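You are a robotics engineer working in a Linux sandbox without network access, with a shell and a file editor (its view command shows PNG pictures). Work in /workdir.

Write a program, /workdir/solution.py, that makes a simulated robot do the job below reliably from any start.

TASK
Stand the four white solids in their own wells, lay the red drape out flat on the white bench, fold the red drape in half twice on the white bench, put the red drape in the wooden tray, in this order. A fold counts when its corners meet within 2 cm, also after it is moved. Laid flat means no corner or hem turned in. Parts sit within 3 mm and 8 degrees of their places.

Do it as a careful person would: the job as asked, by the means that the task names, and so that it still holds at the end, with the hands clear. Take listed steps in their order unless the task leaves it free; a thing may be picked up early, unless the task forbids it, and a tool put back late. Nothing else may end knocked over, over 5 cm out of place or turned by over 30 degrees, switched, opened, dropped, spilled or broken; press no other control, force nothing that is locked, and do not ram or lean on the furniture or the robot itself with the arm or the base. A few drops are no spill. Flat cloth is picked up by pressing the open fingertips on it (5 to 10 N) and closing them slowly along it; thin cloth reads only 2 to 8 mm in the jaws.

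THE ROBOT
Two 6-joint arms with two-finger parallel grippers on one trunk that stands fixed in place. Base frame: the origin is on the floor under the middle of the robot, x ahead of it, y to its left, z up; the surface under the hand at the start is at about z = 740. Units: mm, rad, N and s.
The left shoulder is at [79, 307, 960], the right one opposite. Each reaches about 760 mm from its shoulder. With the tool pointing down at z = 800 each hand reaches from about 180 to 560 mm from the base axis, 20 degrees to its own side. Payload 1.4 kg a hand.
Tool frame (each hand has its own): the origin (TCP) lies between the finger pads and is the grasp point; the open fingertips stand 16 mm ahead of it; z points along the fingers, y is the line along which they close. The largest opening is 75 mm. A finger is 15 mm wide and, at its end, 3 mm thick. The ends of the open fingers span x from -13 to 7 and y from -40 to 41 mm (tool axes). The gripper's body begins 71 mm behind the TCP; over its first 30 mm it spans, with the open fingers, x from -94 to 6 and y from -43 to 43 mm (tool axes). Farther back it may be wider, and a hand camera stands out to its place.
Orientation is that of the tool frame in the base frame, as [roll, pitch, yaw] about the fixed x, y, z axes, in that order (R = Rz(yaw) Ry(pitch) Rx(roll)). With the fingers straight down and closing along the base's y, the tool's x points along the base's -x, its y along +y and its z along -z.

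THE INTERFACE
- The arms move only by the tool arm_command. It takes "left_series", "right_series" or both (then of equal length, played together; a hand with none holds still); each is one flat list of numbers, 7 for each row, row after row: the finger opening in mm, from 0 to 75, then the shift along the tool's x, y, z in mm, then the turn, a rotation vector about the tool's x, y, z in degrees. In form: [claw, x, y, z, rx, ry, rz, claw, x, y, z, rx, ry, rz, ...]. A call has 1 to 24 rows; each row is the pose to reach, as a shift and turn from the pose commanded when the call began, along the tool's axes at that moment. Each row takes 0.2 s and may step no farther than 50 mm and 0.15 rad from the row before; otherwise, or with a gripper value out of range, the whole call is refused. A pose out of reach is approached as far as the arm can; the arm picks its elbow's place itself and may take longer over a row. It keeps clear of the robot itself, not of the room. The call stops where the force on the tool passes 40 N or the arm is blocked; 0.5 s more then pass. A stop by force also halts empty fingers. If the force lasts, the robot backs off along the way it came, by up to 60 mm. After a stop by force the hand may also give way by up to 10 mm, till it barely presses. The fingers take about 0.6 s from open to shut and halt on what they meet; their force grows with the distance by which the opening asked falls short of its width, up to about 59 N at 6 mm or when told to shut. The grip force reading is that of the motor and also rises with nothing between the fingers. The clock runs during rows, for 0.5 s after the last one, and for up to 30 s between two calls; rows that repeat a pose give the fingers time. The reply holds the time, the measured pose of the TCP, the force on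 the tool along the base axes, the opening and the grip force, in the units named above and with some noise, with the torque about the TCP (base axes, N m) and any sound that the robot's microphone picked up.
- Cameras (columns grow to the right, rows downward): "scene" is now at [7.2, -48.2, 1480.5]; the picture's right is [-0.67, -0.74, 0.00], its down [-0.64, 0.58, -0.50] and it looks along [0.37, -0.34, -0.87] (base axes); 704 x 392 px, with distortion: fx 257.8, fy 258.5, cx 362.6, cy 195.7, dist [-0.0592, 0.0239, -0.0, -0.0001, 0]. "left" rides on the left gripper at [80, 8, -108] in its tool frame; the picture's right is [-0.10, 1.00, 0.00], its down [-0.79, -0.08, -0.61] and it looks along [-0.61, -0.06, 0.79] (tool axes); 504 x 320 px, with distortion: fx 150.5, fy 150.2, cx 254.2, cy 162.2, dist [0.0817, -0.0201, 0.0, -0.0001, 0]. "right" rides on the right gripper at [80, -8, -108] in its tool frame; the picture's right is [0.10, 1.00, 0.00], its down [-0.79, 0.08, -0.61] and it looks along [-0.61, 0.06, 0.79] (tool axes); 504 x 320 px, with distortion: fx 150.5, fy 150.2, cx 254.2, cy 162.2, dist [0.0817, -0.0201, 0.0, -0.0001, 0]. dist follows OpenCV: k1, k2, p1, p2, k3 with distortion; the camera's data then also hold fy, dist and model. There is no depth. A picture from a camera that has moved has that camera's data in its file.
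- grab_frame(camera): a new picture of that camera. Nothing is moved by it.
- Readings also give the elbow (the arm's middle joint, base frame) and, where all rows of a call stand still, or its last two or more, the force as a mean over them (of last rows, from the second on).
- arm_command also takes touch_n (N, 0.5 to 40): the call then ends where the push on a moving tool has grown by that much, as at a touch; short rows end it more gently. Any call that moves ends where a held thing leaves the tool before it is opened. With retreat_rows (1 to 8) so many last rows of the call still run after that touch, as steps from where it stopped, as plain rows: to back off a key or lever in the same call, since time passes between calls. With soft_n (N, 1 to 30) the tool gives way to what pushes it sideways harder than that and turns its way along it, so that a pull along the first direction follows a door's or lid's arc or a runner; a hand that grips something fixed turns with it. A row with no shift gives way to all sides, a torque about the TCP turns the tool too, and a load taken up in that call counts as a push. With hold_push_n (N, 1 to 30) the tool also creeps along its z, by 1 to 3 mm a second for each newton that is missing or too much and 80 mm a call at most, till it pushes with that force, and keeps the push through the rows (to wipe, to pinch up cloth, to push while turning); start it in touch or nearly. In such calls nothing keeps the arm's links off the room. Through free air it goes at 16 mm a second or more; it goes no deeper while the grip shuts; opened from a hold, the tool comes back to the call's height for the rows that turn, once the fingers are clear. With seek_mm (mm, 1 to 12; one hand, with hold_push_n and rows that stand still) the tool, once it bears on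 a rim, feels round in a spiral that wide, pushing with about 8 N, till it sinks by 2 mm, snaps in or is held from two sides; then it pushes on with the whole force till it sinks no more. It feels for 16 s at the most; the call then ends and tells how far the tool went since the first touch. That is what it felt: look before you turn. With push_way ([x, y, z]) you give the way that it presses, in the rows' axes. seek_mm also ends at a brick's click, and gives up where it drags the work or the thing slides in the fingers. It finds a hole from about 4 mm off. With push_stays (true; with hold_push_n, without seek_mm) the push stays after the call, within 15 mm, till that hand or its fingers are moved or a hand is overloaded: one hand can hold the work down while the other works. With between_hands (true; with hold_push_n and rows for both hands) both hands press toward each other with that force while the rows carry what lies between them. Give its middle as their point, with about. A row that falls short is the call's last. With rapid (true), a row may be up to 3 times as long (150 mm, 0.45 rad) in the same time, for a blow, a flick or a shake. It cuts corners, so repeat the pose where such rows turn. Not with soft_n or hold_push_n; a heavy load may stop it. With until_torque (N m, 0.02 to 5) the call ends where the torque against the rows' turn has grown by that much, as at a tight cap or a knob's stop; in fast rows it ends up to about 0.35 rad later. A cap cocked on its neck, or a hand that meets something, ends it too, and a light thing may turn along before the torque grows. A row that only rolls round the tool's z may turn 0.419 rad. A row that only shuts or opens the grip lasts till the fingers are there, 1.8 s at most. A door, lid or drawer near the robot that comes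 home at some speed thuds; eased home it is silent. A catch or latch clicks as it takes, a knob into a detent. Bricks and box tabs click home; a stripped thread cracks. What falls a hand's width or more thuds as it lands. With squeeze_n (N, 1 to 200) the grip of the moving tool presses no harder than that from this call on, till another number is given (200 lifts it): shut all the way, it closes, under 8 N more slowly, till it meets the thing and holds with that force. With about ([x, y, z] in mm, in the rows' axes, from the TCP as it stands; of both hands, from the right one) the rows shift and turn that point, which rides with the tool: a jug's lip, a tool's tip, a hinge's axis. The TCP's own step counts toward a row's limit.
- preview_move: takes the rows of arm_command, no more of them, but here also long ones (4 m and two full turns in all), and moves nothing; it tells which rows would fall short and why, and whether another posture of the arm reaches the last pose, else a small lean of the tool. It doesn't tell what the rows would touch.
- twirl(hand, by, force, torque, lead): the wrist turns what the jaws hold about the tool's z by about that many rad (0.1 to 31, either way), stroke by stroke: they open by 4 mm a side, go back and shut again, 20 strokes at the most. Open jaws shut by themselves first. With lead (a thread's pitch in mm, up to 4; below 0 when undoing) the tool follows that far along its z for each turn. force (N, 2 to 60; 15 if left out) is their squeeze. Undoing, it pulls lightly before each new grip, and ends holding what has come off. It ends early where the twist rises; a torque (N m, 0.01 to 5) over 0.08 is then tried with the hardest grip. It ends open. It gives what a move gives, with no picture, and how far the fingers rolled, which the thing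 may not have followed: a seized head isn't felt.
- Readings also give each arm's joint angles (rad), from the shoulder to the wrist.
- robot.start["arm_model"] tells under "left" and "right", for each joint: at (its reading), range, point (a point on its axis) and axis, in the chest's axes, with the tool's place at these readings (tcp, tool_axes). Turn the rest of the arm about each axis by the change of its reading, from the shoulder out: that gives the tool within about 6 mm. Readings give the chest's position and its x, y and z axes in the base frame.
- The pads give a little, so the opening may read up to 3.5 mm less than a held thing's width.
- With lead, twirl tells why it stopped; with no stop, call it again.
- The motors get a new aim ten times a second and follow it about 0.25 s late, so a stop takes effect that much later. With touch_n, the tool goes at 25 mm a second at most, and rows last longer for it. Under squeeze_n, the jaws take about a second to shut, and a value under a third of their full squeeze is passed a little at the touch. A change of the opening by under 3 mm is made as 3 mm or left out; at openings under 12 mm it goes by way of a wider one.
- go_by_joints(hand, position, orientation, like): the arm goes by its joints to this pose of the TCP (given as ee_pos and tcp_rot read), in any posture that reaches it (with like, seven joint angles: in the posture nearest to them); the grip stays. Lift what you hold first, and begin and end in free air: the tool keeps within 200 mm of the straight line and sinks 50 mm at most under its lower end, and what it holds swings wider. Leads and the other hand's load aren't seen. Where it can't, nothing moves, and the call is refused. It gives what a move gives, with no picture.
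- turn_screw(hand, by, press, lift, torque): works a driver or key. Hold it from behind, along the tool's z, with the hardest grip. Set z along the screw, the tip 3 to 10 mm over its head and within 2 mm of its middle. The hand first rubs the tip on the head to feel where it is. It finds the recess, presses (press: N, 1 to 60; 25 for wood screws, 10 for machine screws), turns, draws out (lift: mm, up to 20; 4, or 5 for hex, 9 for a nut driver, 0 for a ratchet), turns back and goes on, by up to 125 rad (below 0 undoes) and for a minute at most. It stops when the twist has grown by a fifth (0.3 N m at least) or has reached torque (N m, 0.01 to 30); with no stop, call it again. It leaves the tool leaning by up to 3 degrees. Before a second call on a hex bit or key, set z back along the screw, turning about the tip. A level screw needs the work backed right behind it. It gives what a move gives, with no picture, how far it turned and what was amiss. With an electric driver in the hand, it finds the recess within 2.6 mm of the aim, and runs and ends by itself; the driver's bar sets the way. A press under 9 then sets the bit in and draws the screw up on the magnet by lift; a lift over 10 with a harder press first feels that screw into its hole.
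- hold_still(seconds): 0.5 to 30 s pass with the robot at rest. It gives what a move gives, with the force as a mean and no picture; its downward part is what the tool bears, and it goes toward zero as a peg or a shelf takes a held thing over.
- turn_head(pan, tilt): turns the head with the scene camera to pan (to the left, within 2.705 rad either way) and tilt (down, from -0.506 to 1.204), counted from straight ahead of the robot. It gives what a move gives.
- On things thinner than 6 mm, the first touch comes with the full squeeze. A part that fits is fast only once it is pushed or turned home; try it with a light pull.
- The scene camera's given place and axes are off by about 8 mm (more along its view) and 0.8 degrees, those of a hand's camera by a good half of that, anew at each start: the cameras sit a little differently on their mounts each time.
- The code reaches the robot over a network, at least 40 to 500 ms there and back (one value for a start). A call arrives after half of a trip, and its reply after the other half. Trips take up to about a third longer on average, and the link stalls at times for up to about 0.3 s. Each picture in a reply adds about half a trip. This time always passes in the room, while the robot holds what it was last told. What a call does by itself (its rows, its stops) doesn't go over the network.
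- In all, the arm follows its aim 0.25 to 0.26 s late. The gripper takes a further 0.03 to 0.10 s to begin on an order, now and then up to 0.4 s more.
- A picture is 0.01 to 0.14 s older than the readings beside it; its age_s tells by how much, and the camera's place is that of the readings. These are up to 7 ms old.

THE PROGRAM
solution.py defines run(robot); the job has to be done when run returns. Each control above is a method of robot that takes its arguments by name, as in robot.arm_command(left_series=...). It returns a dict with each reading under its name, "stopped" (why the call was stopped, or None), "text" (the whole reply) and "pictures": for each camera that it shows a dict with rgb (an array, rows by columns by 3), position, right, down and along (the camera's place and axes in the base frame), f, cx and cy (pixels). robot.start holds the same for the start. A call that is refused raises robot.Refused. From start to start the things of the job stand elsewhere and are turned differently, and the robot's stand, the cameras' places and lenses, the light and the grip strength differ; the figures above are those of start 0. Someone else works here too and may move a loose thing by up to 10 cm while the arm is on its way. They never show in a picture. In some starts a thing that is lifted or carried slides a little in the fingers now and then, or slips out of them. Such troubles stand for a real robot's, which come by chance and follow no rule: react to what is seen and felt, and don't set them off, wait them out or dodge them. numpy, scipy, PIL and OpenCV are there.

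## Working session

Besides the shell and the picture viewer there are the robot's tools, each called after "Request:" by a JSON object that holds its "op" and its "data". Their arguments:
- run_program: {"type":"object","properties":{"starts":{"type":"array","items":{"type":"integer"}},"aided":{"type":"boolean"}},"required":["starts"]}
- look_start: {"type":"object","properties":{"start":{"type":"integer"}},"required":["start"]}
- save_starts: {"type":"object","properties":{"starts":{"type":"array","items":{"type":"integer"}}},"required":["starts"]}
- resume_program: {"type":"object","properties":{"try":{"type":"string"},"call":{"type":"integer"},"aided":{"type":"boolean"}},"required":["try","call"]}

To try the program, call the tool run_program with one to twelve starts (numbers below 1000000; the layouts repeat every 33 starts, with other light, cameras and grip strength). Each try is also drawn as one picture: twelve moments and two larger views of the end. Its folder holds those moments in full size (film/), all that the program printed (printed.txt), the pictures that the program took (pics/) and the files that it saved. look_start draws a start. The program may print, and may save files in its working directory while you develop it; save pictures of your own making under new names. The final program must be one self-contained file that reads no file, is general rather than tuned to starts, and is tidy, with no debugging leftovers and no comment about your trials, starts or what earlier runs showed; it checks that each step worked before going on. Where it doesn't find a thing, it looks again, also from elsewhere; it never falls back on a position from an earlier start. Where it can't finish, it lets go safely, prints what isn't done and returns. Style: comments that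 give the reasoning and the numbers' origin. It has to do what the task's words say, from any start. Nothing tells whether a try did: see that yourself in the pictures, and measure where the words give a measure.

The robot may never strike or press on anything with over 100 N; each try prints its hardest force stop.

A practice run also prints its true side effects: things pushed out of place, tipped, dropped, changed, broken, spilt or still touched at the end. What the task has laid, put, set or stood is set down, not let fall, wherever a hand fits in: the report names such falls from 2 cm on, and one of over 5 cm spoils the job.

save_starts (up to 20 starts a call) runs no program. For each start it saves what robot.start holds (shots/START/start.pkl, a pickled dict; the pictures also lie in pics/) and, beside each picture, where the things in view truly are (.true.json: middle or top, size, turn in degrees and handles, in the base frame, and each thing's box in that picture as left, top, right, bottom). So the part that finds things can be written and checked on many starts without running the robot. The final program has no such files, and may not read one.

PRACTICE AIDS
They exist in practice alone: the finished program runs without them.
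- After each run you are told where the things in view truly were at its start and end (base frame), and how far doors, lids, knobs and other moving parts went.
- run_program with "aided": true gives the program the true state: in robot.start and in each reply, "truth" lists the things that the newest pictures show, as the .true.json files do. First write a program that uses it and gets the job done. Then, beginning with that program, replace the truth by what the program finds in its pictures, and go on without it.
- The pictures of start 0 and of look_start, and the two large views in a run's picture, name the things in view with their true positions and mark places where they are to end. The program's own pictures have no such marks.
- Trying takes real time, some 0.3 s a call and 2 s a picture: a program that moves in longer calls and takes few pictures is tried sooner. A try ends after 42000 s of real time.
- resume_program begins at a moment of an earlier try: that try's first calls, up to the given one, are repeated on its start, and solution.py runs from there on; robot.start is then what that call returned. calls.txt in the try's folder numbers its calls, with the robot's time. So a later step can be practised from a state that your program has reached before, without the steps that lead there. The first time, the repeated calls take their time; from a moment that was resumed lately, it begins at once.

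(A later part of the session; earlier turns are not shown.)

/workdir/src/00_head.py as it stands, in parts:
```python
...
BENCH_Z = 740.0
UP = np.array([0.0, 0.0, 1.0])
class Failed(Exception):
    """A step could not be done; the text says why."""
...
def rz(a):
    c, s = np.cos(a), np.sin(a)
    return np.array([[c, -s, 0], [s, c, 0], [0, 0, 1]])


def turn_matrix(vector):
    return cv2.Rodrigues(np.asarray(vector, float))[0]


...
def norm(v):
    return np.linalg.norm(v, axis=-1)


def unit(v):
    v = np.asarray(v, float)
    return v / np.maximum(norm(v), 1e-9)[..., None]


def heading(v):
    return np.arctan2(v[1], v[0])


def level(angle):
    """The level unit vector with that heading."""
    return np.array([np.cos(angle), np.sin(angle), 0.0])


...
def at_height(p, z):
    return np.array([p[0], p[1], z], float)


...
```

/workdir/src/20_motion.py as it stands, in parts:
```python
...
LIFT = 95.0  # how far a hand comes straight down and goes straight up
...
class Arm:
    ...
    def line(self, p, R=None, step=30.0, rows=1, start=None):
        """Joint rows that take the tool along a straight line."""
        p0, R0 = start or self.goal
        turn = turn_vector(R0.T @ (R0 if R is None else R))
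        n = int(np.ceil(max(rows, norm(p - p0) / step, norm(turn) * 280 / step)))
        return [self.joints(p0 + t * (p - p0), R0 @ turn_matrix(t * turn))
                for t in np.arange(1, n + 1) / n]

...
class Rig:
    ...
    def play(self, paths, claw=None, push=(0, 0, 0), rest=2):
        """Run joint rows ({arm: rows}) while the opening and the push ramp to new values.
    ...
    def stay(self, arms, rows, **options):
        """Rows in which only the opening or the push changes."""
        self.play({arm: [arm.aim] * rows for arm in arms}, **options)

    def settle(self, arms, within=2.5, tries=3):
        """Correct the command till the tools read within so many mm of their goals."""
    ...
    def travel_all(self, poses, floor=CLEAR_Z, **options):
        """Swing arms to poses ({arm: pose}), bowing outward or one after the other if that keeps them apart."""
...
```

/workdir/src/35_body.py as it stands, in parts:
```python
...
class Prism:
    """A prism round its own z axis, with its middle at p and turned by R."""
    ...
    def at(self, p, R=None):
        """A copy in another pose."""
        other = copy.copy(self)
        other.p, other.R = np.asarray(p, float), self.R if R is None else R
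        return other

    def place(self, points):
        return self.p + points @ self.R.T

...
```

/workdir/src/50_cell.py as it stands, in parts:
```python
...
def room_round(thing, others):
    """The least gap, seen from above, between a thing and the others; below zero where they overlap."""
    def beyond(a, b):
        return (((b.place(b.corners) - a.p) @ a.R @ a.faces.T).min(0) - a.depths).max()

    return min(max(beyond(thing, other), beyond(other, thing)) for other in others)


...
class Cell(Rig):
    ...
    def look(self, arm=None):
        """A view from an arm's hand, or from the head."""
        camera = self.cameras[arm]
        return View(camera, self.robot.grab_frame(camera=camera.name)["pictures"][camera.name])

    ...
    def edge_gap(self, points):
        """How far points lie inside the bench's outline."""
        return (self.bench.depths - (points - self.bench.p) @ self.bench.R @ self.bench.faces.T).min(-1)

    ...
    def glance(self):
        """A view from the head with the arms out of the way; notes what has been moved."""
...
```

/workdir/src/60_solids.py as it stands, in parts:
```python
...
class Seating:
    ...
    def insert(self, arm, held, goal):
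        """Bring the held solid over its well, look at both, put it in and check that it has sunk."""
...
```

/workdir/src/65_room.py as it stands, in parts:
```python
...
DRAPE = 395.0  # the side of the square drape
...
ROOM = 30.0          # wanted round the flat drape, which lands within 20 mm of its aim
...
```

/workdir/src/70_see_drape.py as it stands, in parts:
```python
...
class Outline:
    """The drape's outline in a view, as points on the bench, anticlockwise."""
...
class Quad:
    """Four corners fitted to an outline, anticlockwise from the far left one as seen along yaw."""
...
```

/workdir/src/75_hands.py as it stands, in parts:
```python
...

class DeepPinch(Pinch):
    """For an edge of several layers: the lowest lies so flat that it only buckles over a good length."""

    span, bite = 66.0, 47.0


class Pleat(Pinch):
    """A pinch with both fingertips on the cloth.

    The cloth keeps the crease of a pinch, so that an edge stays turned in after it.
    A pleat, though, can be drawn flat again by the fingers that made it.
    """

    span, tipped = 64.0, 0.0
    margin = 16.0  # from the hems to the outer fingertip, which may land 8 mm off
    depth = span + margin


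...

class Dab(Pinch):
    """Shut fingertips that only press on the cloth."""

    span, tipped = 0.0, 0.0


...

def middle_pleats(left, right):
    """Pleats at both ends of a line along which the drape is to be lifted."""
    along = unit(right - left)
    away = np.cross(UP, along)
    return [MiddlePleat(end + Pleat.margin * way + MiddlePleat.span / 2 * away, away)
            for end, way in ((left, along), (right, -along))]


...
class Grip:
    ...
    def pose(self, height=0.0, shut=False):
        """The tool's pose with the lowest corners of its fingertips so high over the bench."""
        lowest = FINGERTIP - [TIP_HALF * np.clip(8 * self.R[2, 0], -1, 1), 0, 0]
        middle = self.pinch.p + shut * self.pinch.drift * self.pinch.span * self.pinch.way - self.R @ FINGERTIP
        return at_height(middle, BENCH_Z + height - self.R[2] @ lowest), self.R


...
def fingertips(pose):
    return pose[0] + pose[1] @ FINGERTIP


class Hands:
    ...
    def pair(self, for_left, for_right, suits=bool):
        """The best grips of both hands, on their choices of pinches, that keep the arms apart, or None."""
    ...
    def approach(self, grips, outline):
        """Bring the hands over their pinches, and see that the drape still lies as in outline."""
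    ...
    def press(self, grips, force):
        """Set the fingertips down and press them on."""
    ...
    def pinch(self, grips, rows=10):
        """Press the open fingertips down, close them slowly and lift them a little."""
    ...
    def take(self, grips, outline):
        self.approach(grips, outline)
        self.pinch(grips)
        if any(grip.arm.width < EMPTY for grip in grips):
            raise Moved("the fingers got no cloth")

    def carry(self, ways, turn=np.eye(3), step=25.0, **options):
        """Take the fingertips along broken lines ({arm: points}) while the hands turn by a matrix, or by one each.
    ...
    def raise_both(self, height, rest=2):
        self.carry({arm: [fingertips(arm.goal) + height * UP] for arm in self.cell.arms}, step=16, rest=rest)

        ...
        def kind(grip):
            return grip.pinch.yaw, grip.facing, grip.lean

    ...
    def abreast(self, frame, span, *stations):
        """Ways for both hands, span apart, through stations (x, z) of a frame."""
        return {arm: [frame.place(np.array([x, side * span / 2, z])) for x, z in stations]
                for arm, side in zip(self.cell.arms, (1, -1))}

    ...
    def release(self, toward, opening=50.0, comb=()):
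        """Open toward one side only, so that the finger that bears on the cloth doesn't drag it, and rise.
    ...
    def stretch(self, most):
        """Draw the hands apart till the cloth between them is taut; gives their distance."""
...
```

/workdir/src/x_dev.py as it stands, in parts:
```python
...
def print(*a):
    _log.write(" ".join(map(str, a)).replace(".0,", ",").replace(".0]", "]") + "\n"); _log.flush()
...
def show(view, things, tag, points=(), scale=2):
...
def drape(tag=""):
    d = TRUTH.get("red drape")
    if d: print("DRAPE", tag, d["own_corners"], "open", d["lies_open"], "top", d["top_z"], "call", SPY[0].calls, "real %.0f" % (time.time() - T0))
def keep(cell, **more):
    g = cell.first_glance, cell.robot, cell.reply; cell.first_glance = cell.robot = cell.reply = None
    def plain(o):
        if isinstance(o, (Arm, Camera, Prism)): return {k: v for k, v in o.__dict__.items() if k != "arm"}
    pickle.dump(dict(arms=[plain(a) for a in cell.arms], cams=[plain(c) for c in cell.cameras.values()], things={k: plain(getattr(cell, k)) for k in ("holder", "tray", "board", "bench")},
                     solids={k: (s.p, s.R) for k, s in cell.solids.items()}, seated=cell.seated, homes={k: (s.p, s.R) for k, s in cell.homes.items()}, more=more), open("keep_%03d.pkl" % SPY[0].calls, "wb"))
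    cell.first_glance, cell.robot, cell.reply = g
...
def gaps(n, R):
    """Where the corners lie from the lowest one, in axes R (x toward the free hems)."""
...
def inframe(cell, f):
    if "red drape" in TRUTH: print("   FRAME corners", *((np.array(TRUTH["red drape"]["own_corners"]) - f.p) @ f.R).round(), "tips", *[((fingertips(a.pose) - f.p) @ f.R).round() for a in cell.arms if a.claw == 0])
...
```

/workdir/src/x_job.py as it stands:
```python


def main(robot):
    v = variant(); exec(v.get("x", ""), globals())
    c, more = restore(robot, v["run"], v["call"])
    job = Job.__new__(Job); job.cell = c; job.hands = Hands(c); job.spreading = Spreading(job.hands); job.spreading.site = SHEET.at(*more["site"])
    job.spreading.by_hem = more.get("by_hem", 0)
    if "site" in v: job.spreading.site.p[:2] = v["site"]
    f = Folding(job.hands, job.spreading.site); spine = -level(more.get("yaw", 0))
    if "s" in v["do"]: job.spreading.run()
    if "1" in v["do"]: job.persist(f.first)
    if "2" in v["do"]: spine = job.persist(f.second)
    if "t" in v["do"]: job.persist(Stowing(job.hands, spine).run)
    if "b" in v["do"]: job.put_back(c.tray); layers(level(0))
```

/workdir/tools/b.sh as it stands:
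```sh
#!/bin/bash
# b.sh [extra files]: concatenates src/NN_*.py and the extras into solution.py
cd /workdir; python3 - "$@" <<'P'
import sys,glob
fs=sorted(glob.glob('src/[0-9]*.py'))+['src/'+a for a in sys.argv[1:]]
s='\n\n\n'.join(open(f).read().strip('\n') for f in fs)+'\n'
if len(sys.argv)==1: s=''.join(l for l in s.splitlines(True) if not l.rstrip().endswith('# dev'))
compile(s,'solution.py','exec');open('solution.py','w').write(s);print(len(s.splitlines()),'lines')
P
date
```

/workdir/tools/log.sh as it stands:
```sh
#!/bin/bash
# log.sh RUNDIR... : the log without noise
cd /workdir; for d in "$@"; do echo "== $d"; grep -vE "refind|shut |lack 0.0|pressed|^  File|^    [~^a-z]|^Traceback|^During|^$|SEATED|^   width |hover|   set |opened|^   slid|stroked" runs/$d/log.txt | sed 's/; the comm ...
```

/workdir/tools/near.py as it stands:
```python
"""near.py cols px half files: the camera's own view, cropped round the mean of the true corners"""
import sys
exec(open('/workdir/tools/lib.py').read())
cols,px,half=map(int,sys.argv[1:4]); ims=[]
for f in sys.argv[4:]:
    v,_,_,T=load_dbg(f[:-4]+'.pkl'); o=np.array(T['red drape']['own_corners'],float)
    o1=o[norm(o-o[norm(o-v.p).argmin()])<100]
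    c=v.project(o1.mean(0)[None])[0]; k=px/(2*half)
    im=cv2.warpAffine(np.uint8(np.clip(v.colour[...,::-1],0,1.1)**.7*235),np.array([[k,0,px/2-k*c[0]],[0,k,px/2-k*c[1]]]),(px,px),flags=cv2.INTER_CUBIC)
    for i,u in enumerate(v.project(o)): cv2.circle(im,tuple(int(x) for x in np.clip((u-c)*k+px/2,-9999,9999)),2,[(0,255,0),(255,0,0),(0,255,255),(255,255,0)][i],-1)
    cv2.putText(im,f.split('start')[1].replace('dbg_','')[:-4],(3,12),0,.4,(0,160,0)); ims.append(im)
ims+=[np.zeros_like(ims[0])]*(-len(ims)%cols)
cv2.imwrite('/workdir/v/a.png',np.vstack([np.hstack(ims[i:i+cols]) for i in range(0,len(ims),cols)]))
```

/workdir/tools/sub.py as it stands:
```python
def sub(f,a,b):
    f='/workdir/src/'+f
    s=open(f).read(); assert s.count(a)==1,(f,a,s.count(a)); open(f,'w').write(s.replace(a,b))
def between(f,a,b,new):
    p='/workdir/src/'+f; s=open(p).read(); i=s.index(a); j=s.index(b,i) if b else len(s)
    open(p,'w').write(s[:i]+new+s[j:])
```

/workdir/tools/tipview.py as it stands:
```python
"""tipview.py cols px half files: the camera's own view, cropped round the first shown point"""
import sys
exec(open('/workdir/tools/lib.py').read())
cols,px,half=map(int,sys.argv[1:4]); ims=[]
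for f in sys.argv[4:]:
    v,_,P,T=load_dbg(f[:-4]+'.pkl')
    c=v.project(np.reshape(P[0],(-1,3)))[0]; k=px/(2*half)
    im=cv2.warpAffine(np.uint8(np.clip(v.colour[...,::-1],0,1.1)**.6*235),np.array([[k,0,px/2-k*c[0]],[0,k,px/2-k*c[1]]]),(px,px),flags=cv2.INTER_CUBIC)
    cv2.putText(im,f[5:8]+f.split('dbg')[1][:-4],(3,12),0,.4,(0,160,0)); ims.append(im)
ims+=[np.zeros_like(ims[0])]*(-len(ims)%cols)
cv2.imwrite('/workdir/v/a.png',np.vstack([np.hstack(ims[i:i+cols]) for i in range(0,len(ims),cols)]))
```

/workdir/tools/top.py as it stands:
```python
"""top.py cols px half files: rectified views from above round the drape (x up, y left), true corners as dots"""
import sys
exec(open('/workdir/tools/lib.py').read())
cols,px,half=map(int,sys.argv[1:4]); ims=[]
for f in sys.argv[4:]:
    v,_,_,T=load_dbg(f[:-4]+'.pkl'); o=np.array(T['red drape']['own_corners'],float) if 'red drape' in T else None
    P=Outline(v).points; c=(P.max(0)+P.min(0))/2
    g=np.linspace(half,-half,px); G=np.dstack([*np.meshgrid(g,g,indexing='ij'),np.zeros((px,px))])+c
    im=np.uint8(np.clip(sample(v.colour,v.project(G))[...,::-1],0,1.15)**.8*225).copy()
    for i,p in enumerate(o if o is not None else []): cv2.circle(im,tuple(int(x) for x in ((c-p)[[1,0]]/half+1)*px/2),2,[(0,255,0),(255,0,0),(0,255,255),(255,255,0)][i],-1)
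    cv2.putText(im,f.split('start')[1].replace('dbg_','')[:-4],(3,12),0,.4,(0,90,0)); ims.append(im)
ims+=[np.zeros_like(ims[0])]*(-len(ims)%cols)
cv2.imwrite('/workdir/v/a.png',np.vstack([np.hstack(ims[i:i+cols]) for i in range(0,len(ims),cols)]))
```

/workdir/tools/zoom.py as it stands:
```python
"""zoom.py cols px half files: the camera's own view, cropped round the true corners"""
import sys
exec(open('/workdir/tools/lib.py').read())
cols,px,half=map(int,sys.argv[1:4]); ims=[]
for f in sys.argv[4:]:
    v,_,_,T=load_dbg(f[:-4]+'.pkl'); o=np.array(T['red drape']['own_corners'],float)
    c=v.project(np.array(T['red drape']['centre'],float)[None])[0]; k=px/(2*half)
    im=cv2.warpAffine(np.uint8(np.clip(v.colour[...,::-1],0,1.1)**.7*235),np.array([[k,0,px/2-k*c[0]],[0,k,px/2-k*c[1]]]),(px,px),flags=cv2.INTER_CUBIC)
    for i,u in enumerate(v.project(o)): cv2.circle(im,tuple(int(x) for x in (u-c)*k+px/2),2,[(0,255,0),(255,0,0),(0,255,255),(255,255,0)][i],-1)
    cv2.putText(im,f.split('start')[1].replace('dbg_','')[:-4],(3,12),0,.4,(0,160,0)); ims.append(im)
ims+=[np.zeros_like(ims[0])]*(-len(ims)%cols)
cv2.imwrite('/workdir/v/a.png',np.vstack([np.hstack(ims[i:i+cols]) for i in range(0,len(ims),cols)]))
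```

```bash
cd /workdir && python3 tools/tipview.py 3 480 130 runs/097_start5/dbg_{218_lead,219_follow,206_tilted}.pkl && cp v/a.png v/b.png && python3 tools/near.py 1 480 100 runs/097_start5/dbg_236_patted.pkl && cp v/a.png v/c.png &&  python3 tools/top.py 2 480 140 runs/097_start5/dbg_{220_head,240_twice}.pkl && python3 -c "
import cv2,numpy as np
r=lambda n:cv2.imread('v/%s.png'%n)
cv2.imwrite('v/a.png',np.vstack([r('b'),np.hstack([r('c'),r('a')])]))"
```

```text
(no output)
```

View /workdir/v/a.png

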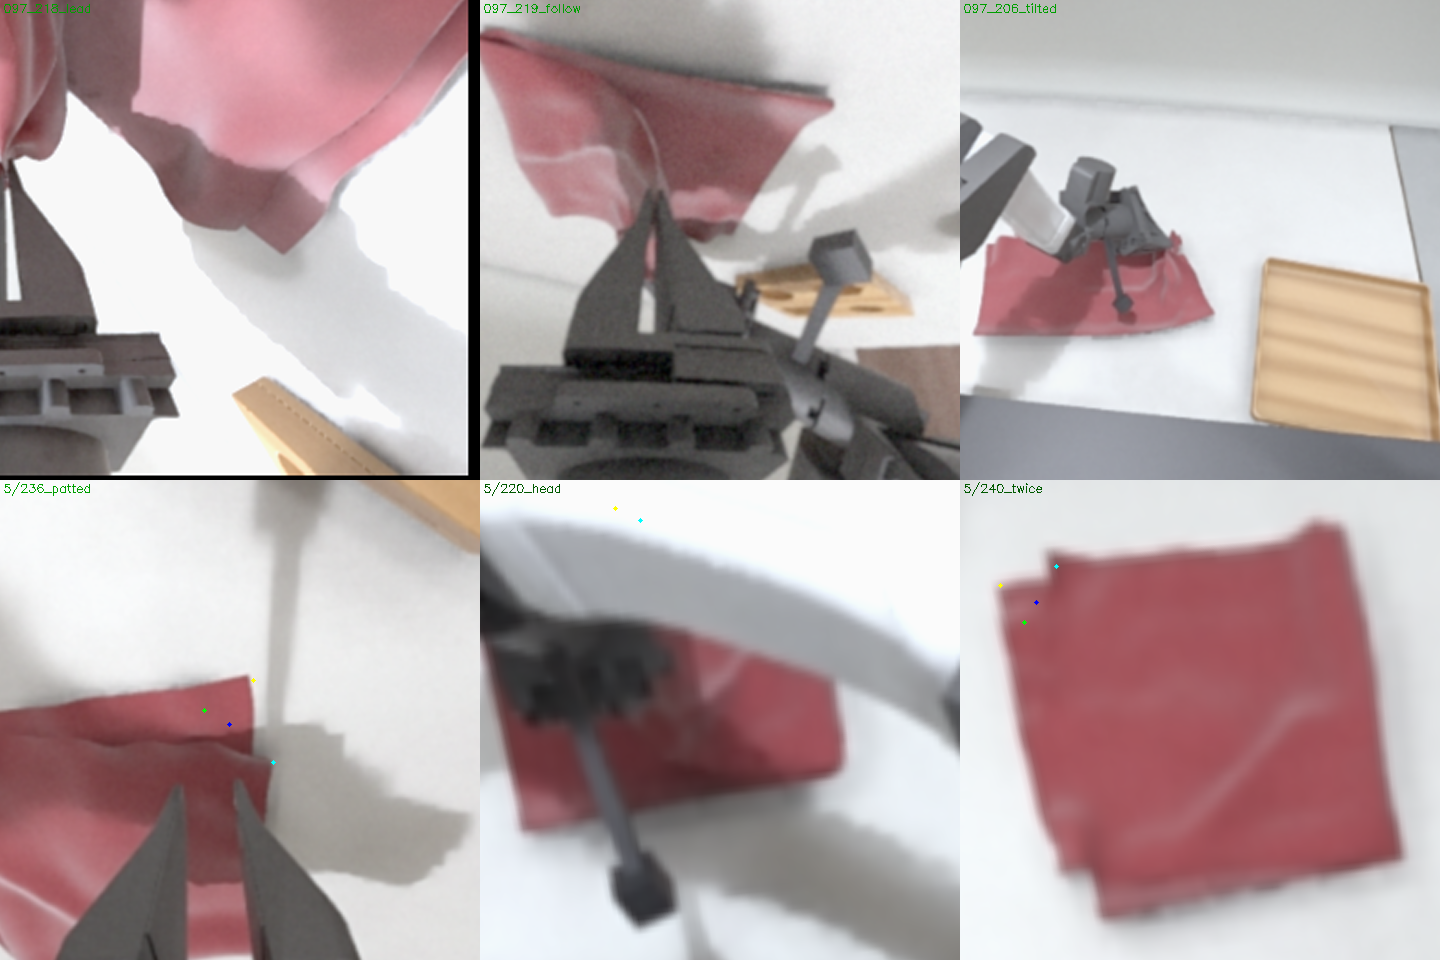

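```bash
cd /workdir; cp src/85_fold.py old/85_fold_turnover14.py; cat old/85_fold_middle2.py; grep -n "def slide" -A22 old/src_ctx13/75_hands.py
```

```text
# --------------------------------------------------------- folding the drape

HALF = DRAPE / 2
FOLD_HANG = HALF - 22  # how much of each half hangs from a pleat in the middle
FOLD_TILT = np.radians(45)
STRIP = Prism("drape", 4, HALF, 0.1, length=DRAPE)
TURNED_STRIP = Prism("drape", 4, DRAPE, 0.1, length=HALF)
PACKET = Prism("drape", 4, HALF, 0.1)


def side_middles(sheet):
    return sheet.p + np.outer((1, -1), sheet.depths[0] * sheet.R[:, 1])


class Folding:
    """The third step: two folds.

    Each time, both hands pleat the middle line and lift it. The halves fall together by their
    weight, and are drawn onto the bench as one. The corners are never touched, so they stay flat.
    """

    def __init__(self, hands, site):
        self.cell, self.hands, self.site = hands.cell, hands, site

    def quad(self, yaw):
        return Quad(Outline(self.cell.glance()), yaw)

    def crowding(self, sheet):
        """A cost for the room that a sheet lacks."""
        cell = self.cell
        lacks = [ROOM - room_round(sheet, [cell.holder, cell.tray]), ROOM / 2 - room_round(sheet, [cell.board]),
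                 ROOM - cell.edge_gap(sheet.place(sheet.corners)).min(), 205 - sheet.place(sheet.corners)[:, 0].min()]
        return np.square(np.maximum(lacks, 0) / 8).sum()

    def halve(self, quad, goal):
        """Fold the near half of a quad under the far one; goal's x axis points from the fold to the free edge."""
        cell, hands = self.cell, self.hands
        grips = hands.pair(*zip(middle_pleats(*quad.middles[::2])))
        if not grips:
            raise Failed("the middle of the drape is out of reach")
        f = goal.at(at_height(quad.p, BENCH_Z), rz(heading(grips[0].pinch.way))); inframe(cell, f)  # dev
        hands.take(grips, quad.outline)
        show(cell.look(), [], "got"); inframe(cell, f)  # dev
        span = norm(fingertips(cell.left.goal) - fingertips(cell.right.goal))
        hands.raise_both(120, rest=0)
        hands.carry(hands.abreast(goal, span, (150, FOLD_HANG + 28)), rz(goal.yaw - heading(grips[0].pinch.way)), step=20)
        span = hands.stretch(span + 30)
        cell.stay(cell.arms, 3)
        show(cell.look(), [], "hang"); inframe(cell, goal)  # dev
        # The descent begins shallow, so that a corner that hangs ahead is brushed back, not run over.
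        hands.carry(hands.abreast(goal, span, (138, FOLD_HANG + 8), (55, FOLD_HANG - 22), (-55, 42), (-82, 20)),
                    turn_matrix(-FOLD_TILT * goal.R[:, 1]), step=16)
        hands.release(-goal.R[:, 0], 24, np.outer((-20, -45), goal.R[:, 0]) + 12 * UP)
        quad = self.quad(goal.yaw)
        show(quad.outline.view, [], "folded"); drape("folded"); inframe(cell, goal); gaps(1 + int(span < HALF), goal.R); keep(cell, site=(self.site.p, self.site.R), yaw=goal.yaw)  # dev
        return quad

    def first(self):
        strips = [STRIP.at([x, self.site.p[1] + y, BENCH_Z], self.site.R)
                  for x, y in itertools.product(range(410, 451, 10), range(-100, 101, 10))]
        self.halve(self.quad(self.site.yaw), min(strips, key=lambda strip: (
            self.crowding(strip) + (strip.p[1] / 200) ** 2 + (strip.p[0] - 420) ** 2 / 900)))

    def turned_places(self, quad):
        """Where both hands get at the middle of the once folded drape side by side, the best first."""
        def cost(sheet):
            halfway = sheet.at((sheet.p + quad.p) / 2, rz((sheet.yaw + heading(quad.out[0])) / 2))
            return (self.crowding(sheet) + self.crowding(halfway) + (norm(sheet.p - quad.p) / 80) ** 2
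                    + ((sheet.yaw - 0.5) / 0.25) ** 2 + (max(0.0, sheet.p[1] - 40) / 70) ** 2)

        places = [TURNED_STRIP.at([x, quad.p[1] + y, BENCH_Z], rz(np.radians(yaw))) for x, y, yaw in itertools.product(
            range(380, 461, 20), range(-120, 121, 20), range(0, 46, 5))]
        for sheet in sorted(places, key=cost)[:200]:
            # It comes to lie a little off its aim.
            if all(self.hands.pair(*zip(middle_pleats(*side_middles(sheet.at(sheet.p + shift, rz(sheet.yaw + 0.1))))))
                   for shift in ([12, -12, 0], [12, 12, 0])):
                yield sheet

    def second(self):
        quad = self.quad(self.site.yaw)
        goal = next(self.turned_places(quad), None)
        if not goal:
            raise Failed("there is no room for the second fold")
        print("   turned", goal.p[:2], round(np.degrees(goal.yaw)), "%.1f" % self.crowding(goal))  # dev
        self.hands.slide(quad, goal)
        quad = self.quad(goal.yaw)
        show(quad.outline.view, [], "turned"); drape("turned"); gaps(1, goal.R @ rz(-np.pi / 2)); keep(self.cell, site=(self.site.p, self.site.R), yaw=goal.yaw)  # dev
        return self.finish(quad, goal.yaw)

    def finish(self, quad, yaw):
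        yaw = max(yaw, 0.6)  # the new fold is to face the tray as far as the arms allow
        self.halve(quad, PACKET.at(at_height(quad.p + 15 * level(yaw), BENCH_Z), rz(yaw)))
        return -level(yaw)
279:    def slide(self, quad, goal):
280-        """Press on both ends of the folded drape and turn it on the bench, till its left end lies along goal's x."""
281-        cell, reach, yaw = self.cell, 125.0, heading(quad.middles[0] - quad.middles[2])
282-        grips = self.pair(*([Dab(quad.p + side * reach * level(yaw), level(way)) for way in np.arange(4) * np.pi / 4]
283-                            for side in (1, -1)))
284-        if not grips:
285-            raise Failed("the hands cannot both reach the folded drape")
286-        self.approach(grips, quad.outline)
287-        self.press(grips, 2)
288-        # The hands part a little, lest they push up a ridge.
289-        self.carry({arm: [at_height(quad.p + t * (goal.p - quad.p), BENCH_Z + 2)
290-                          + side * (reach + 4 * t) * level(yaw + t * (goal.yaw - yaw)) for t in np.linspace(0, 1, 9)[1:]]
291-                    for arm, side in zip(cell.arms, (1, -1))}, rz(goal.yaw - yaw), step=12, push=-2 * UP)
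292-        print("   slid", *[(arm.pose[0] - arm.goal[0], arm.force) for arm in cell.arms])  # dev
293-        self.raise_both(LIFT)
294-
295-    def raise_both(self, height, rest=2):
296-        self.carry({arm: [fingertips(arm.goal) + height * UP] for arm in self.cell.arms}, step=16, rest=rest)
297-
298-    def stroke(self, outline, start, end):
299-        """Hold the drape down with one hand and stroke over it with the other; tells whether they reach."""
300-        cell, way = self.cell, unit(end - start)
301-
```

```bash
cd /workdir && cat > /tmp/e.py <<'E'
import sys; sys.path.insert(0,'tools')
from sub import *
between('75_hands.py','class DeepPinch','class Pleat(','')
sub('75_hands.py','''class Dab(Pinch):''','''class Straddle(MiddlePleat):
    """Fingers on either side of an arch of the cloth."""

    span = 74.0


class Dab(Pinch):''')
between('75_hands.py','def middle_pleats','SKEWS =','''def middle_pleats(left, right, kind=MiddlePleat):
    """Pleats at both ends of a line along which the drape is to be lifted."""
    along = unit(right - left)
    away = np.cross(UP, along)
    return [kind(end + Pleat.margin * way + kind.span / 2 * away, away) for end, way in ((left, along), (right, -along))]


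''')
E
python3 /tmp/e.py; cat > src/85_fold.py <<'E'
# --------------------------------------------------------- folding the drape

HALF = DRAPE / 2
STRIP = Prism("drape", 4, HALF, 0.1, length=DRAPE)
TURNED_STRIP = Prism("drape", 4, DRAPE, 0.1, length=HALF)
DABS = 125.0   # from the middle of the once folded drape to the fingertips that slide it
SHOVE = 35.0   # how far each of them goes in to raise the arch
CREST = 32.0   # the height at which the fingertips close on the arch


def crowding(cell, sheet, tray):
    """A cost for the room that a sheet lacks."""
    corners = sheet.place(sheet.corners)
    lacks = [ROOM - room_round(sheet, [cell.holder]), ROOM / 2 - room_round(sheet, [cell.board]),
             ROOM - room_round(sheet, [tray]), ROOM - cell.edge_gap(corners).min(), 205 - corners[:, 0].min()]
    return np.square(np.maximum(lacks, 0) / 8).sum()


def tilted(toward, degrees):
    """The turn that takes the top of an upright hand that way."""
    return turn_matrix(np.radians(degrees) * np.cross(UP, toward))


def side_middles(sheet):
    return sheet.p + np.outer((1, -1), sheet.depths[0] * sheet.R[:, 1])


class Folding:
    """The third step: two folds.

    Each time, both hands lift the middle line. The halves fall together by their weight, and
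    are drawn onto the bench as one. The corners are never pinched, so they stay flat.
    """

    def __init__(self, hands, site):
        self.cell, self.hands, self.site = hands.cell, hands, site

    def quad(self, yaw):
        return Quad(Outline(self.cell.glance()), yaw)

    def halve(self, yaw, goal, hang):
        """Lift the middle line, which lies across yaw, and lay the halves down with their free edge along goal's x."""
        cell, hands = self.cell, self.hands
        span = norm(fingertips(cell.left.goal) - fingertips(cell.right.goal))
        hands.raise_both(120, rest=0)
        hands.carry(hands.abreast(goal, span, (150, hang + 28)), rz(goal.yaw - yaw), step=20)
        span = hands.stretch(span + 30)
        cell.stay(cell.arms, 3)
        inframe(cell, goal)  # dev
        # The descent begins shallow, so that a corner that hangs ahead is brushed back, not run over.
        hands.carry(hands.abreast(goal, span, (138, hang + 8), (55, hang - 22), (120 - hang, 42), (93 - hang, 20)),
                    tilted(-goal.R[:, 0], 45), step=16)
        inframe(cell, goal)  # dev
        hands.release(-goal.R[:, 0], 24, np.outer((-20, -45), goal.R[:, 0]) + 12 * UP)
        quad = self.quad(goal.yaw)
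        show(quad.outline.view, [], "folded"); drape("folded"); inframe(cell, goal); gaps(1 + int(span < HALF), goal.R); keep(cell, site=(self.site.p, self.site.R), yaw=goal.yaw)  # dev
        return quad

    def first(self):
        cell, quad = self.cell, self.quad(self.site.yaw)
        strips = [STRIP.at([x, self.site.p[1] + y, BENCH_Z], self.site.R)
                  for x, y in itertools.product(range(410, 451, 10), range(-100, 101, 10))]
        goal = min(strips, key=lambda strip: (
            crowding(cell, strip, cell.tray) + (strip.p[1] / 200) ** 2 + (strip.p[0] - 420) ** 2 / 900))
        grips = self.hands.pair(*zip(middle_pleats(*quad.middles[::2])))
        if not grips:
            raise Failed("the middle of the drape is out of reach")
        f = goal.at(at_height(quad.p, BENCH_Z), rz(heading(grips[0].pinch.way))); inframe(cell, f)  # dev
        self.hands.take(grips, quad.outline)
        show(cell.look(), [], "got"); inframe(cell, f)  # dev
        self.halve(heading(grips[0].pinch.way), goal, HALF - 22)

    def turned_places(self, quad):
        """Where both hands get at the middle of the once folded drape side by side, the best first."""
        def cost(sheet):
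            halfway = sheet.at((sheet.p + quad.p) / 2, rz((sheet.yaw + heading(quad.out[0])) / 2))
            return (sum(crowding(self.cell, place, self.cell.tray) for place in (sheet, halfway))
                    + np.square([norm(sheet.p - quad.p) / 80, (sheet.yaw - 0.5) / 0.25, max(0, sheet.p[1] - 40) / 70]).sum())

        places = [TURNED_STRIP.at([x, quad.p[1] + y, BENCH_Z], rz(np.radians(yaw))) for x, y, yaw in itertools.product(
            range(380, 461, 20), range(-120, 121, 20), range(0, 46, 5))]
        for sheet in sorted(places, key=cost)[:200]:
            # It comes to lie a little off its aim.
            if all(self.hands.pair(*zip(middle_pleats(*side_middles(sheet.at(sheet.p + shift, rz(sheet.yaw + 0.1))))))
                   for shift in ([12, -12, 0], [12, 12, 0])):
                yield sheet

    def arch(self, quad, goal):
        """Press on both ends of the once folded drape, turn it to goal, and shove its middle up."""
        cell, hands, yaw = self.cell, self.hands, heading(quad.middles[0] - quad.middles[2])
        grips = hands.pair(*([Dab(quad.p + side * DABS * level(yaw), level(way)) for way in np.arange(4) * np.pi / 4]
                             for side in (1, -1)))
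        if not grips:
            raise Failed("the hands cannot both reach the folded drape")
        hands.approach(grips, quad.outline)
        hands.press(grips, 4)
        f = goal.at(at_height(quad.p, BENCH_Z), rz(yaw)); inframe(cell, f)  # dev
        # As they turn it, the hands part a little, lest they push up a ridge.
        hands.carry({arm: [at_height(quad.p + t * (goal.p - quad.p), BENCH_Z + 2)
                           + side * (DABS + 4 * t) * level(yaw + t * (goal.yaw - yaw)) for t in np.linspace(0, 1, 9)[1:]]
                     for arm, side in zip(cell.arms, (1, -1))}, rz(goal.yaw - yaw), step=12, push=-3 * UP)
        inframe(cell, goal)  # dev
        hands.carry({arm: [goal.place(np.array([side * (DABS - SHOVE), 0, 2]))] for arm, side in zip(cell.arms, (1, -1))},
                    step=6, push=-3 * UP)
        inframe(cell, goal); drape("arch")  # dev
        hands.raise_both(LIFT)

    def second(self):
        quad = self.quad(self.site.yaw)
        goal = next(self.turned_places(quad), None)
        if not goal:
            raise Failed("there is no room for the second fold")
        print("   turned", goal.p[:2], round(np.degrees(goal.yaw)))  # dev
        self.arch(quad, goal)
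        return self.finish(goal.yaw)

    def finish(self, yaw):
        cell, hands, quad = self.cell, self.hands, self.quad(yaw)
        grips = hands.pair(*zip(middle_pleats(*quad.middles[::2], Straddle)))
        f = STRIP.at(at_height(quad.p, BENCH_Z), rz(heading(grips[0].pinch.way))); show(quad.outline.view, [], "arch"); drape("arch"); inframe(cell, f); keep(cell, site=(self.site.p, self.site.R), yaw=yaw)  # dev
        if not grips:
            raise Failed("the middle of the folded drape is out of reach")
        cell.travel_all({grip.arm: grip.pose(LIFT + 20) for grip in grips}, claw=Straddle.span)
        for arm in cell.arms: show(cell.look(arm), [], "over", [fingertips(arm.pose) - 60 * UP])  # dev
        cell.play({grip.arm: grip.arm.line(*grip.pose(CREST), 14) for grip in grips})
        cell.settle(cell.arms, within=2)
        for arm in cell.arms: show(cell.look(arm), [], "astride", [fingertips(arm.pose)])  # dev
        cell.stay(cell.arms, 10, claw=0.0)
        for grip in grips:
            hands.held[grip.arm], hands.bearing[grip.arm], hands.tilt[grip.arm] = grip, grip.R, np.zeros(3)
        for arm in cell.arms: show(cell.look(arm), [], "shut", [fingertips(arm.pose)])  # dev
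        drape("shut"); inframe(cell, f); print("   widths", [arm.width for arm in cell.arms])  # dev
        yaw = max(yaw, 0.6)  # the new fold is to face the tray as far as the arms allow
        self.halve(heading(grips[0].pinch.way), STRIP.at(at_height(quad.p + 15 * level(yaw), BENCH_Z), rz(yaw)), HALF - 32)
        return -level(yaw)
E
sed -i 's/^    if "t" in v\["do"\]/    if "f" in v["do"]: spine = f.finish(more["yaw"])\n&/' src/x_job.py
cat > /tmp/variants <<'E'
run="091_start5",call=192,do="2"
E
tools/b.sh x_dev.py x_job.py
```

```text
3052 lines
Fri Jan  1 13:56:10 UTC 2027
```

Request:
{"op": "resume_program", "data": {"try": "091_start5", "call": 192, "aided": true}}

```text
start 5: the program ran to its end; ended at 434 s after 28 calls; force stops 0; side effects: drape tray was pushed out of place; picture: runs/098_start5/film.png
truly, at the start (base frame, mm): wooden holder middle [525.0, 409.0, 752.0], turned 157.0 degrees; white cube middle [226.0, 429.0, 770.0], turned -84.0 degrees; white cylinder middle [306.0, 437.0, 783.0], turned -84.0 degrees; white six-sided prism middle [318.0, 531.0, 779.0], turned -72.0 degrees; white ball middle [217.0, 512.0, 774.0], turned -84.0 degrees; red drape middle [380.0, 161.0, 762.0], its own corners [[400.0, 188.0, 740.0], [295.0, 250.0, 741.0], [379.0, 95.0, 741.0], [499.0, 101.0, 743.0]], 23% lying open; white bench top [496.0, 140.0, 740.0], turned 90.0 degrees; drape tray top [319.0, -105.0, 745.0], turned -96.0 degrees; wooden tray middle [319.0, -105.0, 754.0], turned -96.0 degrees; parts board middle [261.0, 475.0, 747.0], turned -84.0 degrees
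truly, at the end (base frame, mm): wooden holder middle [525.0, 409.0, 752.0], turned 157.0 degrees; white cube middle [226.0, 429.0, 770.0], turned -84.0 degrees; white cylinder middle [306.0, 437.0, 783.0], turned -84.0 degrees; white six-sided prism middle [318.0, 531.0, 779.0], turned -72.0 degrees; red drape middle [422.0, 71.0, 744.0], its own corners [[623.0, 58.0, 741.0], [608.0, 46.0, 741.0], [300.0, -79.0, 742.0], [300.0, -73.0, 741.0]], 45% lying open; white bench top [496.0, 140.0, 740.0], turned 90.0 degrees; drape tray top [320.0, -306.0, 745.0], turned -95.0 degrees; wooden tray middle [320.0, -306.0, 754.0], turned -95.0 degrees; parts board middle [261.0, 475.0, 747.0], turned -84.0 degrees
```

```bash
cd /workdir; tools/log.sh 098_start5; python3 tools/tipview.py 6 250 110 runs/098_start5/dbg_*{over,astride,shut}.pkl && cp v/a.png v/b.png && python3 tools/zoom.py 3 500 90 runs/098_start5/dbg_*{arch,folded}.pkl && python3 -c "
import cv2,numpy as np
r=lambda n:cv2.imread('v/%s.png'%n)
cv2.imwrite('v/a.png',np.vstack([r('b'),r('a')]))"
```

```text
== 098_start5
VARIANT run="091_start5",call=192,do="2"
 quad [394 116] len [191 396 190 394] blunt [12 1 3 3] waves [4 2 1 2] area 0.478
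 turned [420 76] 20
 ag 0.99 left [382 240] [-0 0] 0.44 Dab
 ag 0.99 right [406 -8 ] [45 0] 0.45 Dab
 FRAME corners [198 -86 1] [179 -92 1] [-197 -97 2] [-195 -91 1] tips [125 5 -1] [-128 -0 -1]
 FRAME corners [204 -78 1] [185 -84 1] [-193 -109 2] [-191 -103 1] tips [122 6 -0] [-129 -6 -0]
 FRAME corners [184 -81 2] [166 -90 1] [-166 -102 2] [-165 -96 1] tips [96 -5 1] [-98 -3 -0]
DRAPE arch open 0.44 top 764 call 204 real 45
 quad [420 75] len [358 192 353 195] blunt [1 7 2 14] waves [4 4 8 5] area 0.438
DRAPE arch open 0.45 top 764 call 208 real 54
 FRAME corners [176 -102 1] [158 -106 1] [-174 -89 2] [-172 -84 1] tips [-245 564 249] [-653 -311 225]
 FRAME corners [176 -102 1] [158 -106 1] [-174 -89 2] [-172 -84 1] tips [2 77 34] [-0 -82 34]
 widths [0, 0]
 ~~~~^^^^^^^^^^^^
 ~~~~~~~~~~~^^^^^^^^^^
 ~~~~~~~~~~~^^^^^^^^^^
<run_path>.Failed: the drape has slipped from the fingers
real 65Traceback (most recent call last):
  File "/workdir/tools/zoom.py", line 6, in <module>
    v,_,_,T=load_dbg(f[:-4]+'.pkl'); o=np.array(T['red drape']['own_corners'],float)
            ~~~~~~~~^^^^^^^^^^^^^^^
  File "<string>", line 27, in load_dbg
FileNotFoundError: [Errno 2] No such file or directory: 'runs/098_start5/dbg_*folded.pkl'
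```

View /workdir/v/a.png

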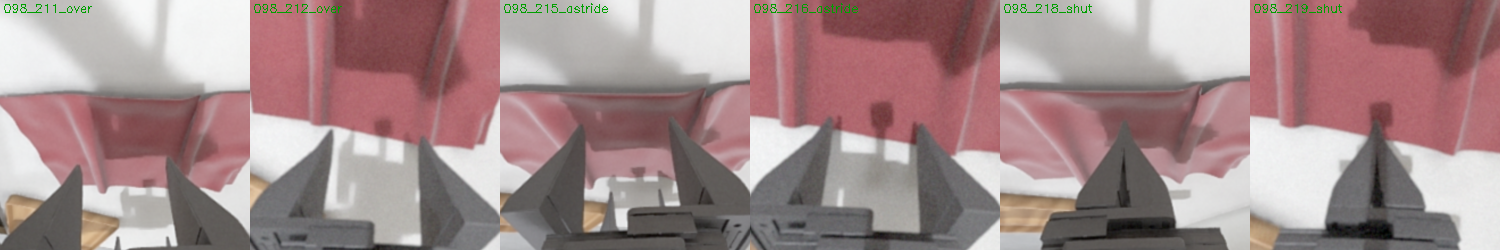

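```bash
cd /workdir; cat old/x_run_pleat.py; for r in 086 087 088 089 090; do tools/log.sh ${r}_start5 | grep -vE "quad|DRAPE|real|^ ag"; done
```

```text
class Enough(Exception): pass
def main(robot):
    v = variant(); exec(v.get("x", ""), globals())
    c, more = restore(robot, v["run"], v["call"])
    hands = Hands(c); f = Folding(hands, SHEET.at(*more["site"]))
    if "middles" not in more:
        quad = f.quad(more["yaw"]); grips = hands.pair(*zip(middle_pleats(*quad.middles[::2]))); hands.approach(grips, quad.outline)
        return keep(c, **more, middles=quad.middles, p=quad.p, grips=[(g.yaw, g.lean) for g in grips])
    MiddlePleat.span, Pleat.margin, force, ease = v["span"], v.get("margin", 16), v.get("force", 7), v.get("ease")
    away = middle_pleats(*more["middles"][::2])[0].way
    class quad: middles, p, outline = more["middles"] + v.get("off", 0) * away, more["p"], None
    frame = SHEET.at(at_height(quad.p, BENCH_Z), rz(heading(away))); o0 = own()
    def log(tag): print("  %-6s" % tag, *((own() - o0) @ frame.R)[:, :2].round(), "tips", *[((fingertips(a.pose) - frame.p) @ frame.R).round() for a in c.arms], [a.width for a in c.arms])
    def take(grips, outline):
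        hands.press(grips, force); log("press")
        for g in grips: hands.held[g.arm] = g
        if ease:
            c.stay(c.arms, 6, push=-force * UP, claw=ease[0], rest=1); log("part")
            c.play({g.arm: g.arm.line(*g.pose(ease[1]), rows=2) for g in grips}, push=-ease[2] * UP, rest=1); log("eased")
            c.stay(c.arms, 3, push=-ease[2] * UP, claw=0.0)
        else:
            c.stay(c.arms, 10, push=-force * UP, claw=0.0)
        log("shut")
        c.play({g.arm: g.arm.line(*g.pose(15, shut=True), 7) for g in grips}); log("lift")
    def release(toward, *a): gaps(2, rz(heading(-toward))); inframe(c, frame.at(frame.p, rz(heading(-toward)))); raise Enough
    hands.take, hands.release, c.look = take, release, lambda *a: None
    globals()["show"] = lambda *a: None
    hands.pair = lambda *ps: [Grip(arm, p[0], *yl) for arm, p, yl in zip(c.arms, ps, more["grips"])]
    try: f.finish(quad, more["yaw"])
    except Enough: pass
== 086_start5
VARIANT run="085_start5",call=218,span=38
 FRAME corners [202 -96 1] [198 -98 1] [-195 -99 2] [-194 -93 1] tips
 press [0 0] [-1 0] [0 0] [0 0] tips [-6 88 1] [-4 -83 -0] [38.1, 38]
 !  6 (right hand): the held thing left the tool [13.9, 13]
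 lift [-3 4] [-8 4] [38 -25] [8 -3] tips [0 79 19] [1 -80 22] [0, 1]
 FRAME corners [198 -92 1] [190 -94 1] [-158 -124 1] [-187 -96 1] tips [0 79 19] [1 -80 22]
 ~~~~^^^^^^^^^^^^
 ~~~~~~~~^^^^^^^^^^^^^^^^^^^
<run_path>.Failed: the drape has slipped from the fingers
== 087_start5
VARIANT run="085_start5",call=218,span=48,ease=(20,2,0)
 FRAME corners [202 -96 1] [198 -98 1] [-195 -99 2] [-194 -93 1] tips
 press [0 0] [-1 0] [0 0] [0 0] tips [-7 87 1] [-4 -83 -0] [48, 48]
 part [-7 0] [-11 0] [17 -2] [8 0] tips [-3 84 0] [-2 -81 -1] [17.7, 18]
 eased [-7 0] [-12 -1] [16 -3] [8 0] tips [-4 84 4] [-3 -81 3] [17.7, 18]
 lift [-8 6] [-22 -1] [16 4] [4 8] tips [-1 80 19] [-1 -81 20] [2.2, 1]
 FRAME corners [193 -90 2] [176 -99 1] [-180 -95 2] [-190 -85 1] tips [-1 80 19] [-1 -81 20]
 stretch 187 170
 FRAME corners [166 -15 1] [151 -83 29] [139 -81 16] [78 17 1] tips [148 86 205] [147 -84 201]
GAPS2 [-70 -107 0] [-67 -95 0] [-83 19 0] worst 128 xy 128
 FRAME corners [162 -7 1] [93 -114 1] [95 -101 1] [80 12 1] tips [-67 86 18] [-74 -83 16]
== 088_start5
VARIANT run="085_start5",call=218,span=72
 FRAME corners [202 -96 1] [198 -98 1] [-195 -99 2] [-194 -93 1] tips
 press [0 0] [-1 0] [0 0] [0 0] tips [-7 88 1] [-3 -82 -0] [72.2, 71]
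 lift [-14 10] [-21 9] [57 -17] [36 -6] tips [-2 80 20] [0 -78 19] [2.2, 2]
 FRAME corners [188 -86 1] [177 -89 1] [-139 -116 1] [-159 -99 1] tips [-2 80 20] [0 -78 19]
 stretch 187 167
 FRAME corners [163 -87 15] [155 -100 37] [151 -110 57] [150 -97 43] tips [149 86 204] [149 -81 210]
GAPS2 [-44 -6 0] [-18 9 0] [19 11 1] worst 65 xy 65
 FRAME corners [120 -97 2] [102 -108 1] [57 -114 1] [83 -99 1] tips [-67 82 20] [-70 -82 17]
== 089_start5
VARIANT run="085_start5",call=218,span=72,ease=(24,2,0)
 FRAME corners [202 -96 1] [198 -98 1] [-195 -99 2] [-194 -93 1] tips
 press [0 0] [-1 0] [0 0] [0 0] tips [-7 88 1] [-4 -82 -0] [72.2, 71]
 part [-20 -2] [-22 -1] [31 -9] [25 -8] tips [-3 87 1] [-3 -81 -1] [22.3, 24]
 eased [-20 -2] [-23 -0] [29 -7] [23 -6] tips [-3 86 2] [-4 -80 5] [22.3, 23]
 lift [-17 2] [-20 3] [49 -8] [37 -4] tips [-0 79 19] [-0 -77 21] [1.9, 3]
 FRAME corners [185 -94 1] [178 -96 1] [-146 -107 2] [-158 -97 1] tips [-0 79 19] [-0 -77 21]
 stretch 187 164
 FRAME corners [163 -74 1] [150 -91 26] [137 -83 40] [136 -84 33] tips [150 85 204] [147 -80 203]
GAPS2 [43 -16 1] [-2 -11 1] [61 -7 3] worst 63 xy 63
 FRAME corners [121 -98 3] [103 -108 1] [58 -103 1] [60 -92 0] tips [-66 81 21] [-70 -81 18]
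== 090_start5
VARIANT run="085_start5",call=218,span=48,force=3
 FRAME corners [202 -96 1] [198 -98 1] [-195 -99 2] [-194 -93 1] tips
 press [0 0] [-1 0] [0 0] [0 0] tips [-6 87 1] [-2 -82 1] [48, 48]
 lift [-22 -9] [-23 -7] [20 -7] [18 -10] tips [-1 81 18] [-0 -81 22] [3.1, 2]
 FRAME corners [180 -105 1] [175 -105 1] [-175 -107 1] [-176 -103 1] tips [-1 81 18] [-0 -81 22]
 stretch 187 170
 FRAME corners [159 -100 18] [152 -109 45] [124 -102 27] [126 -99 31] tips [149 87 204] [149 -84 205]
GAPS2 [-25 -3 0] [-19 2 0] [-14 -1 1] worst 25 xy 25
 FRAME corners [104 -121 1] [90 -122 2] [79 -124 1] [85 -119 1] tips [-67 84 19] [-72 -85 17]
```

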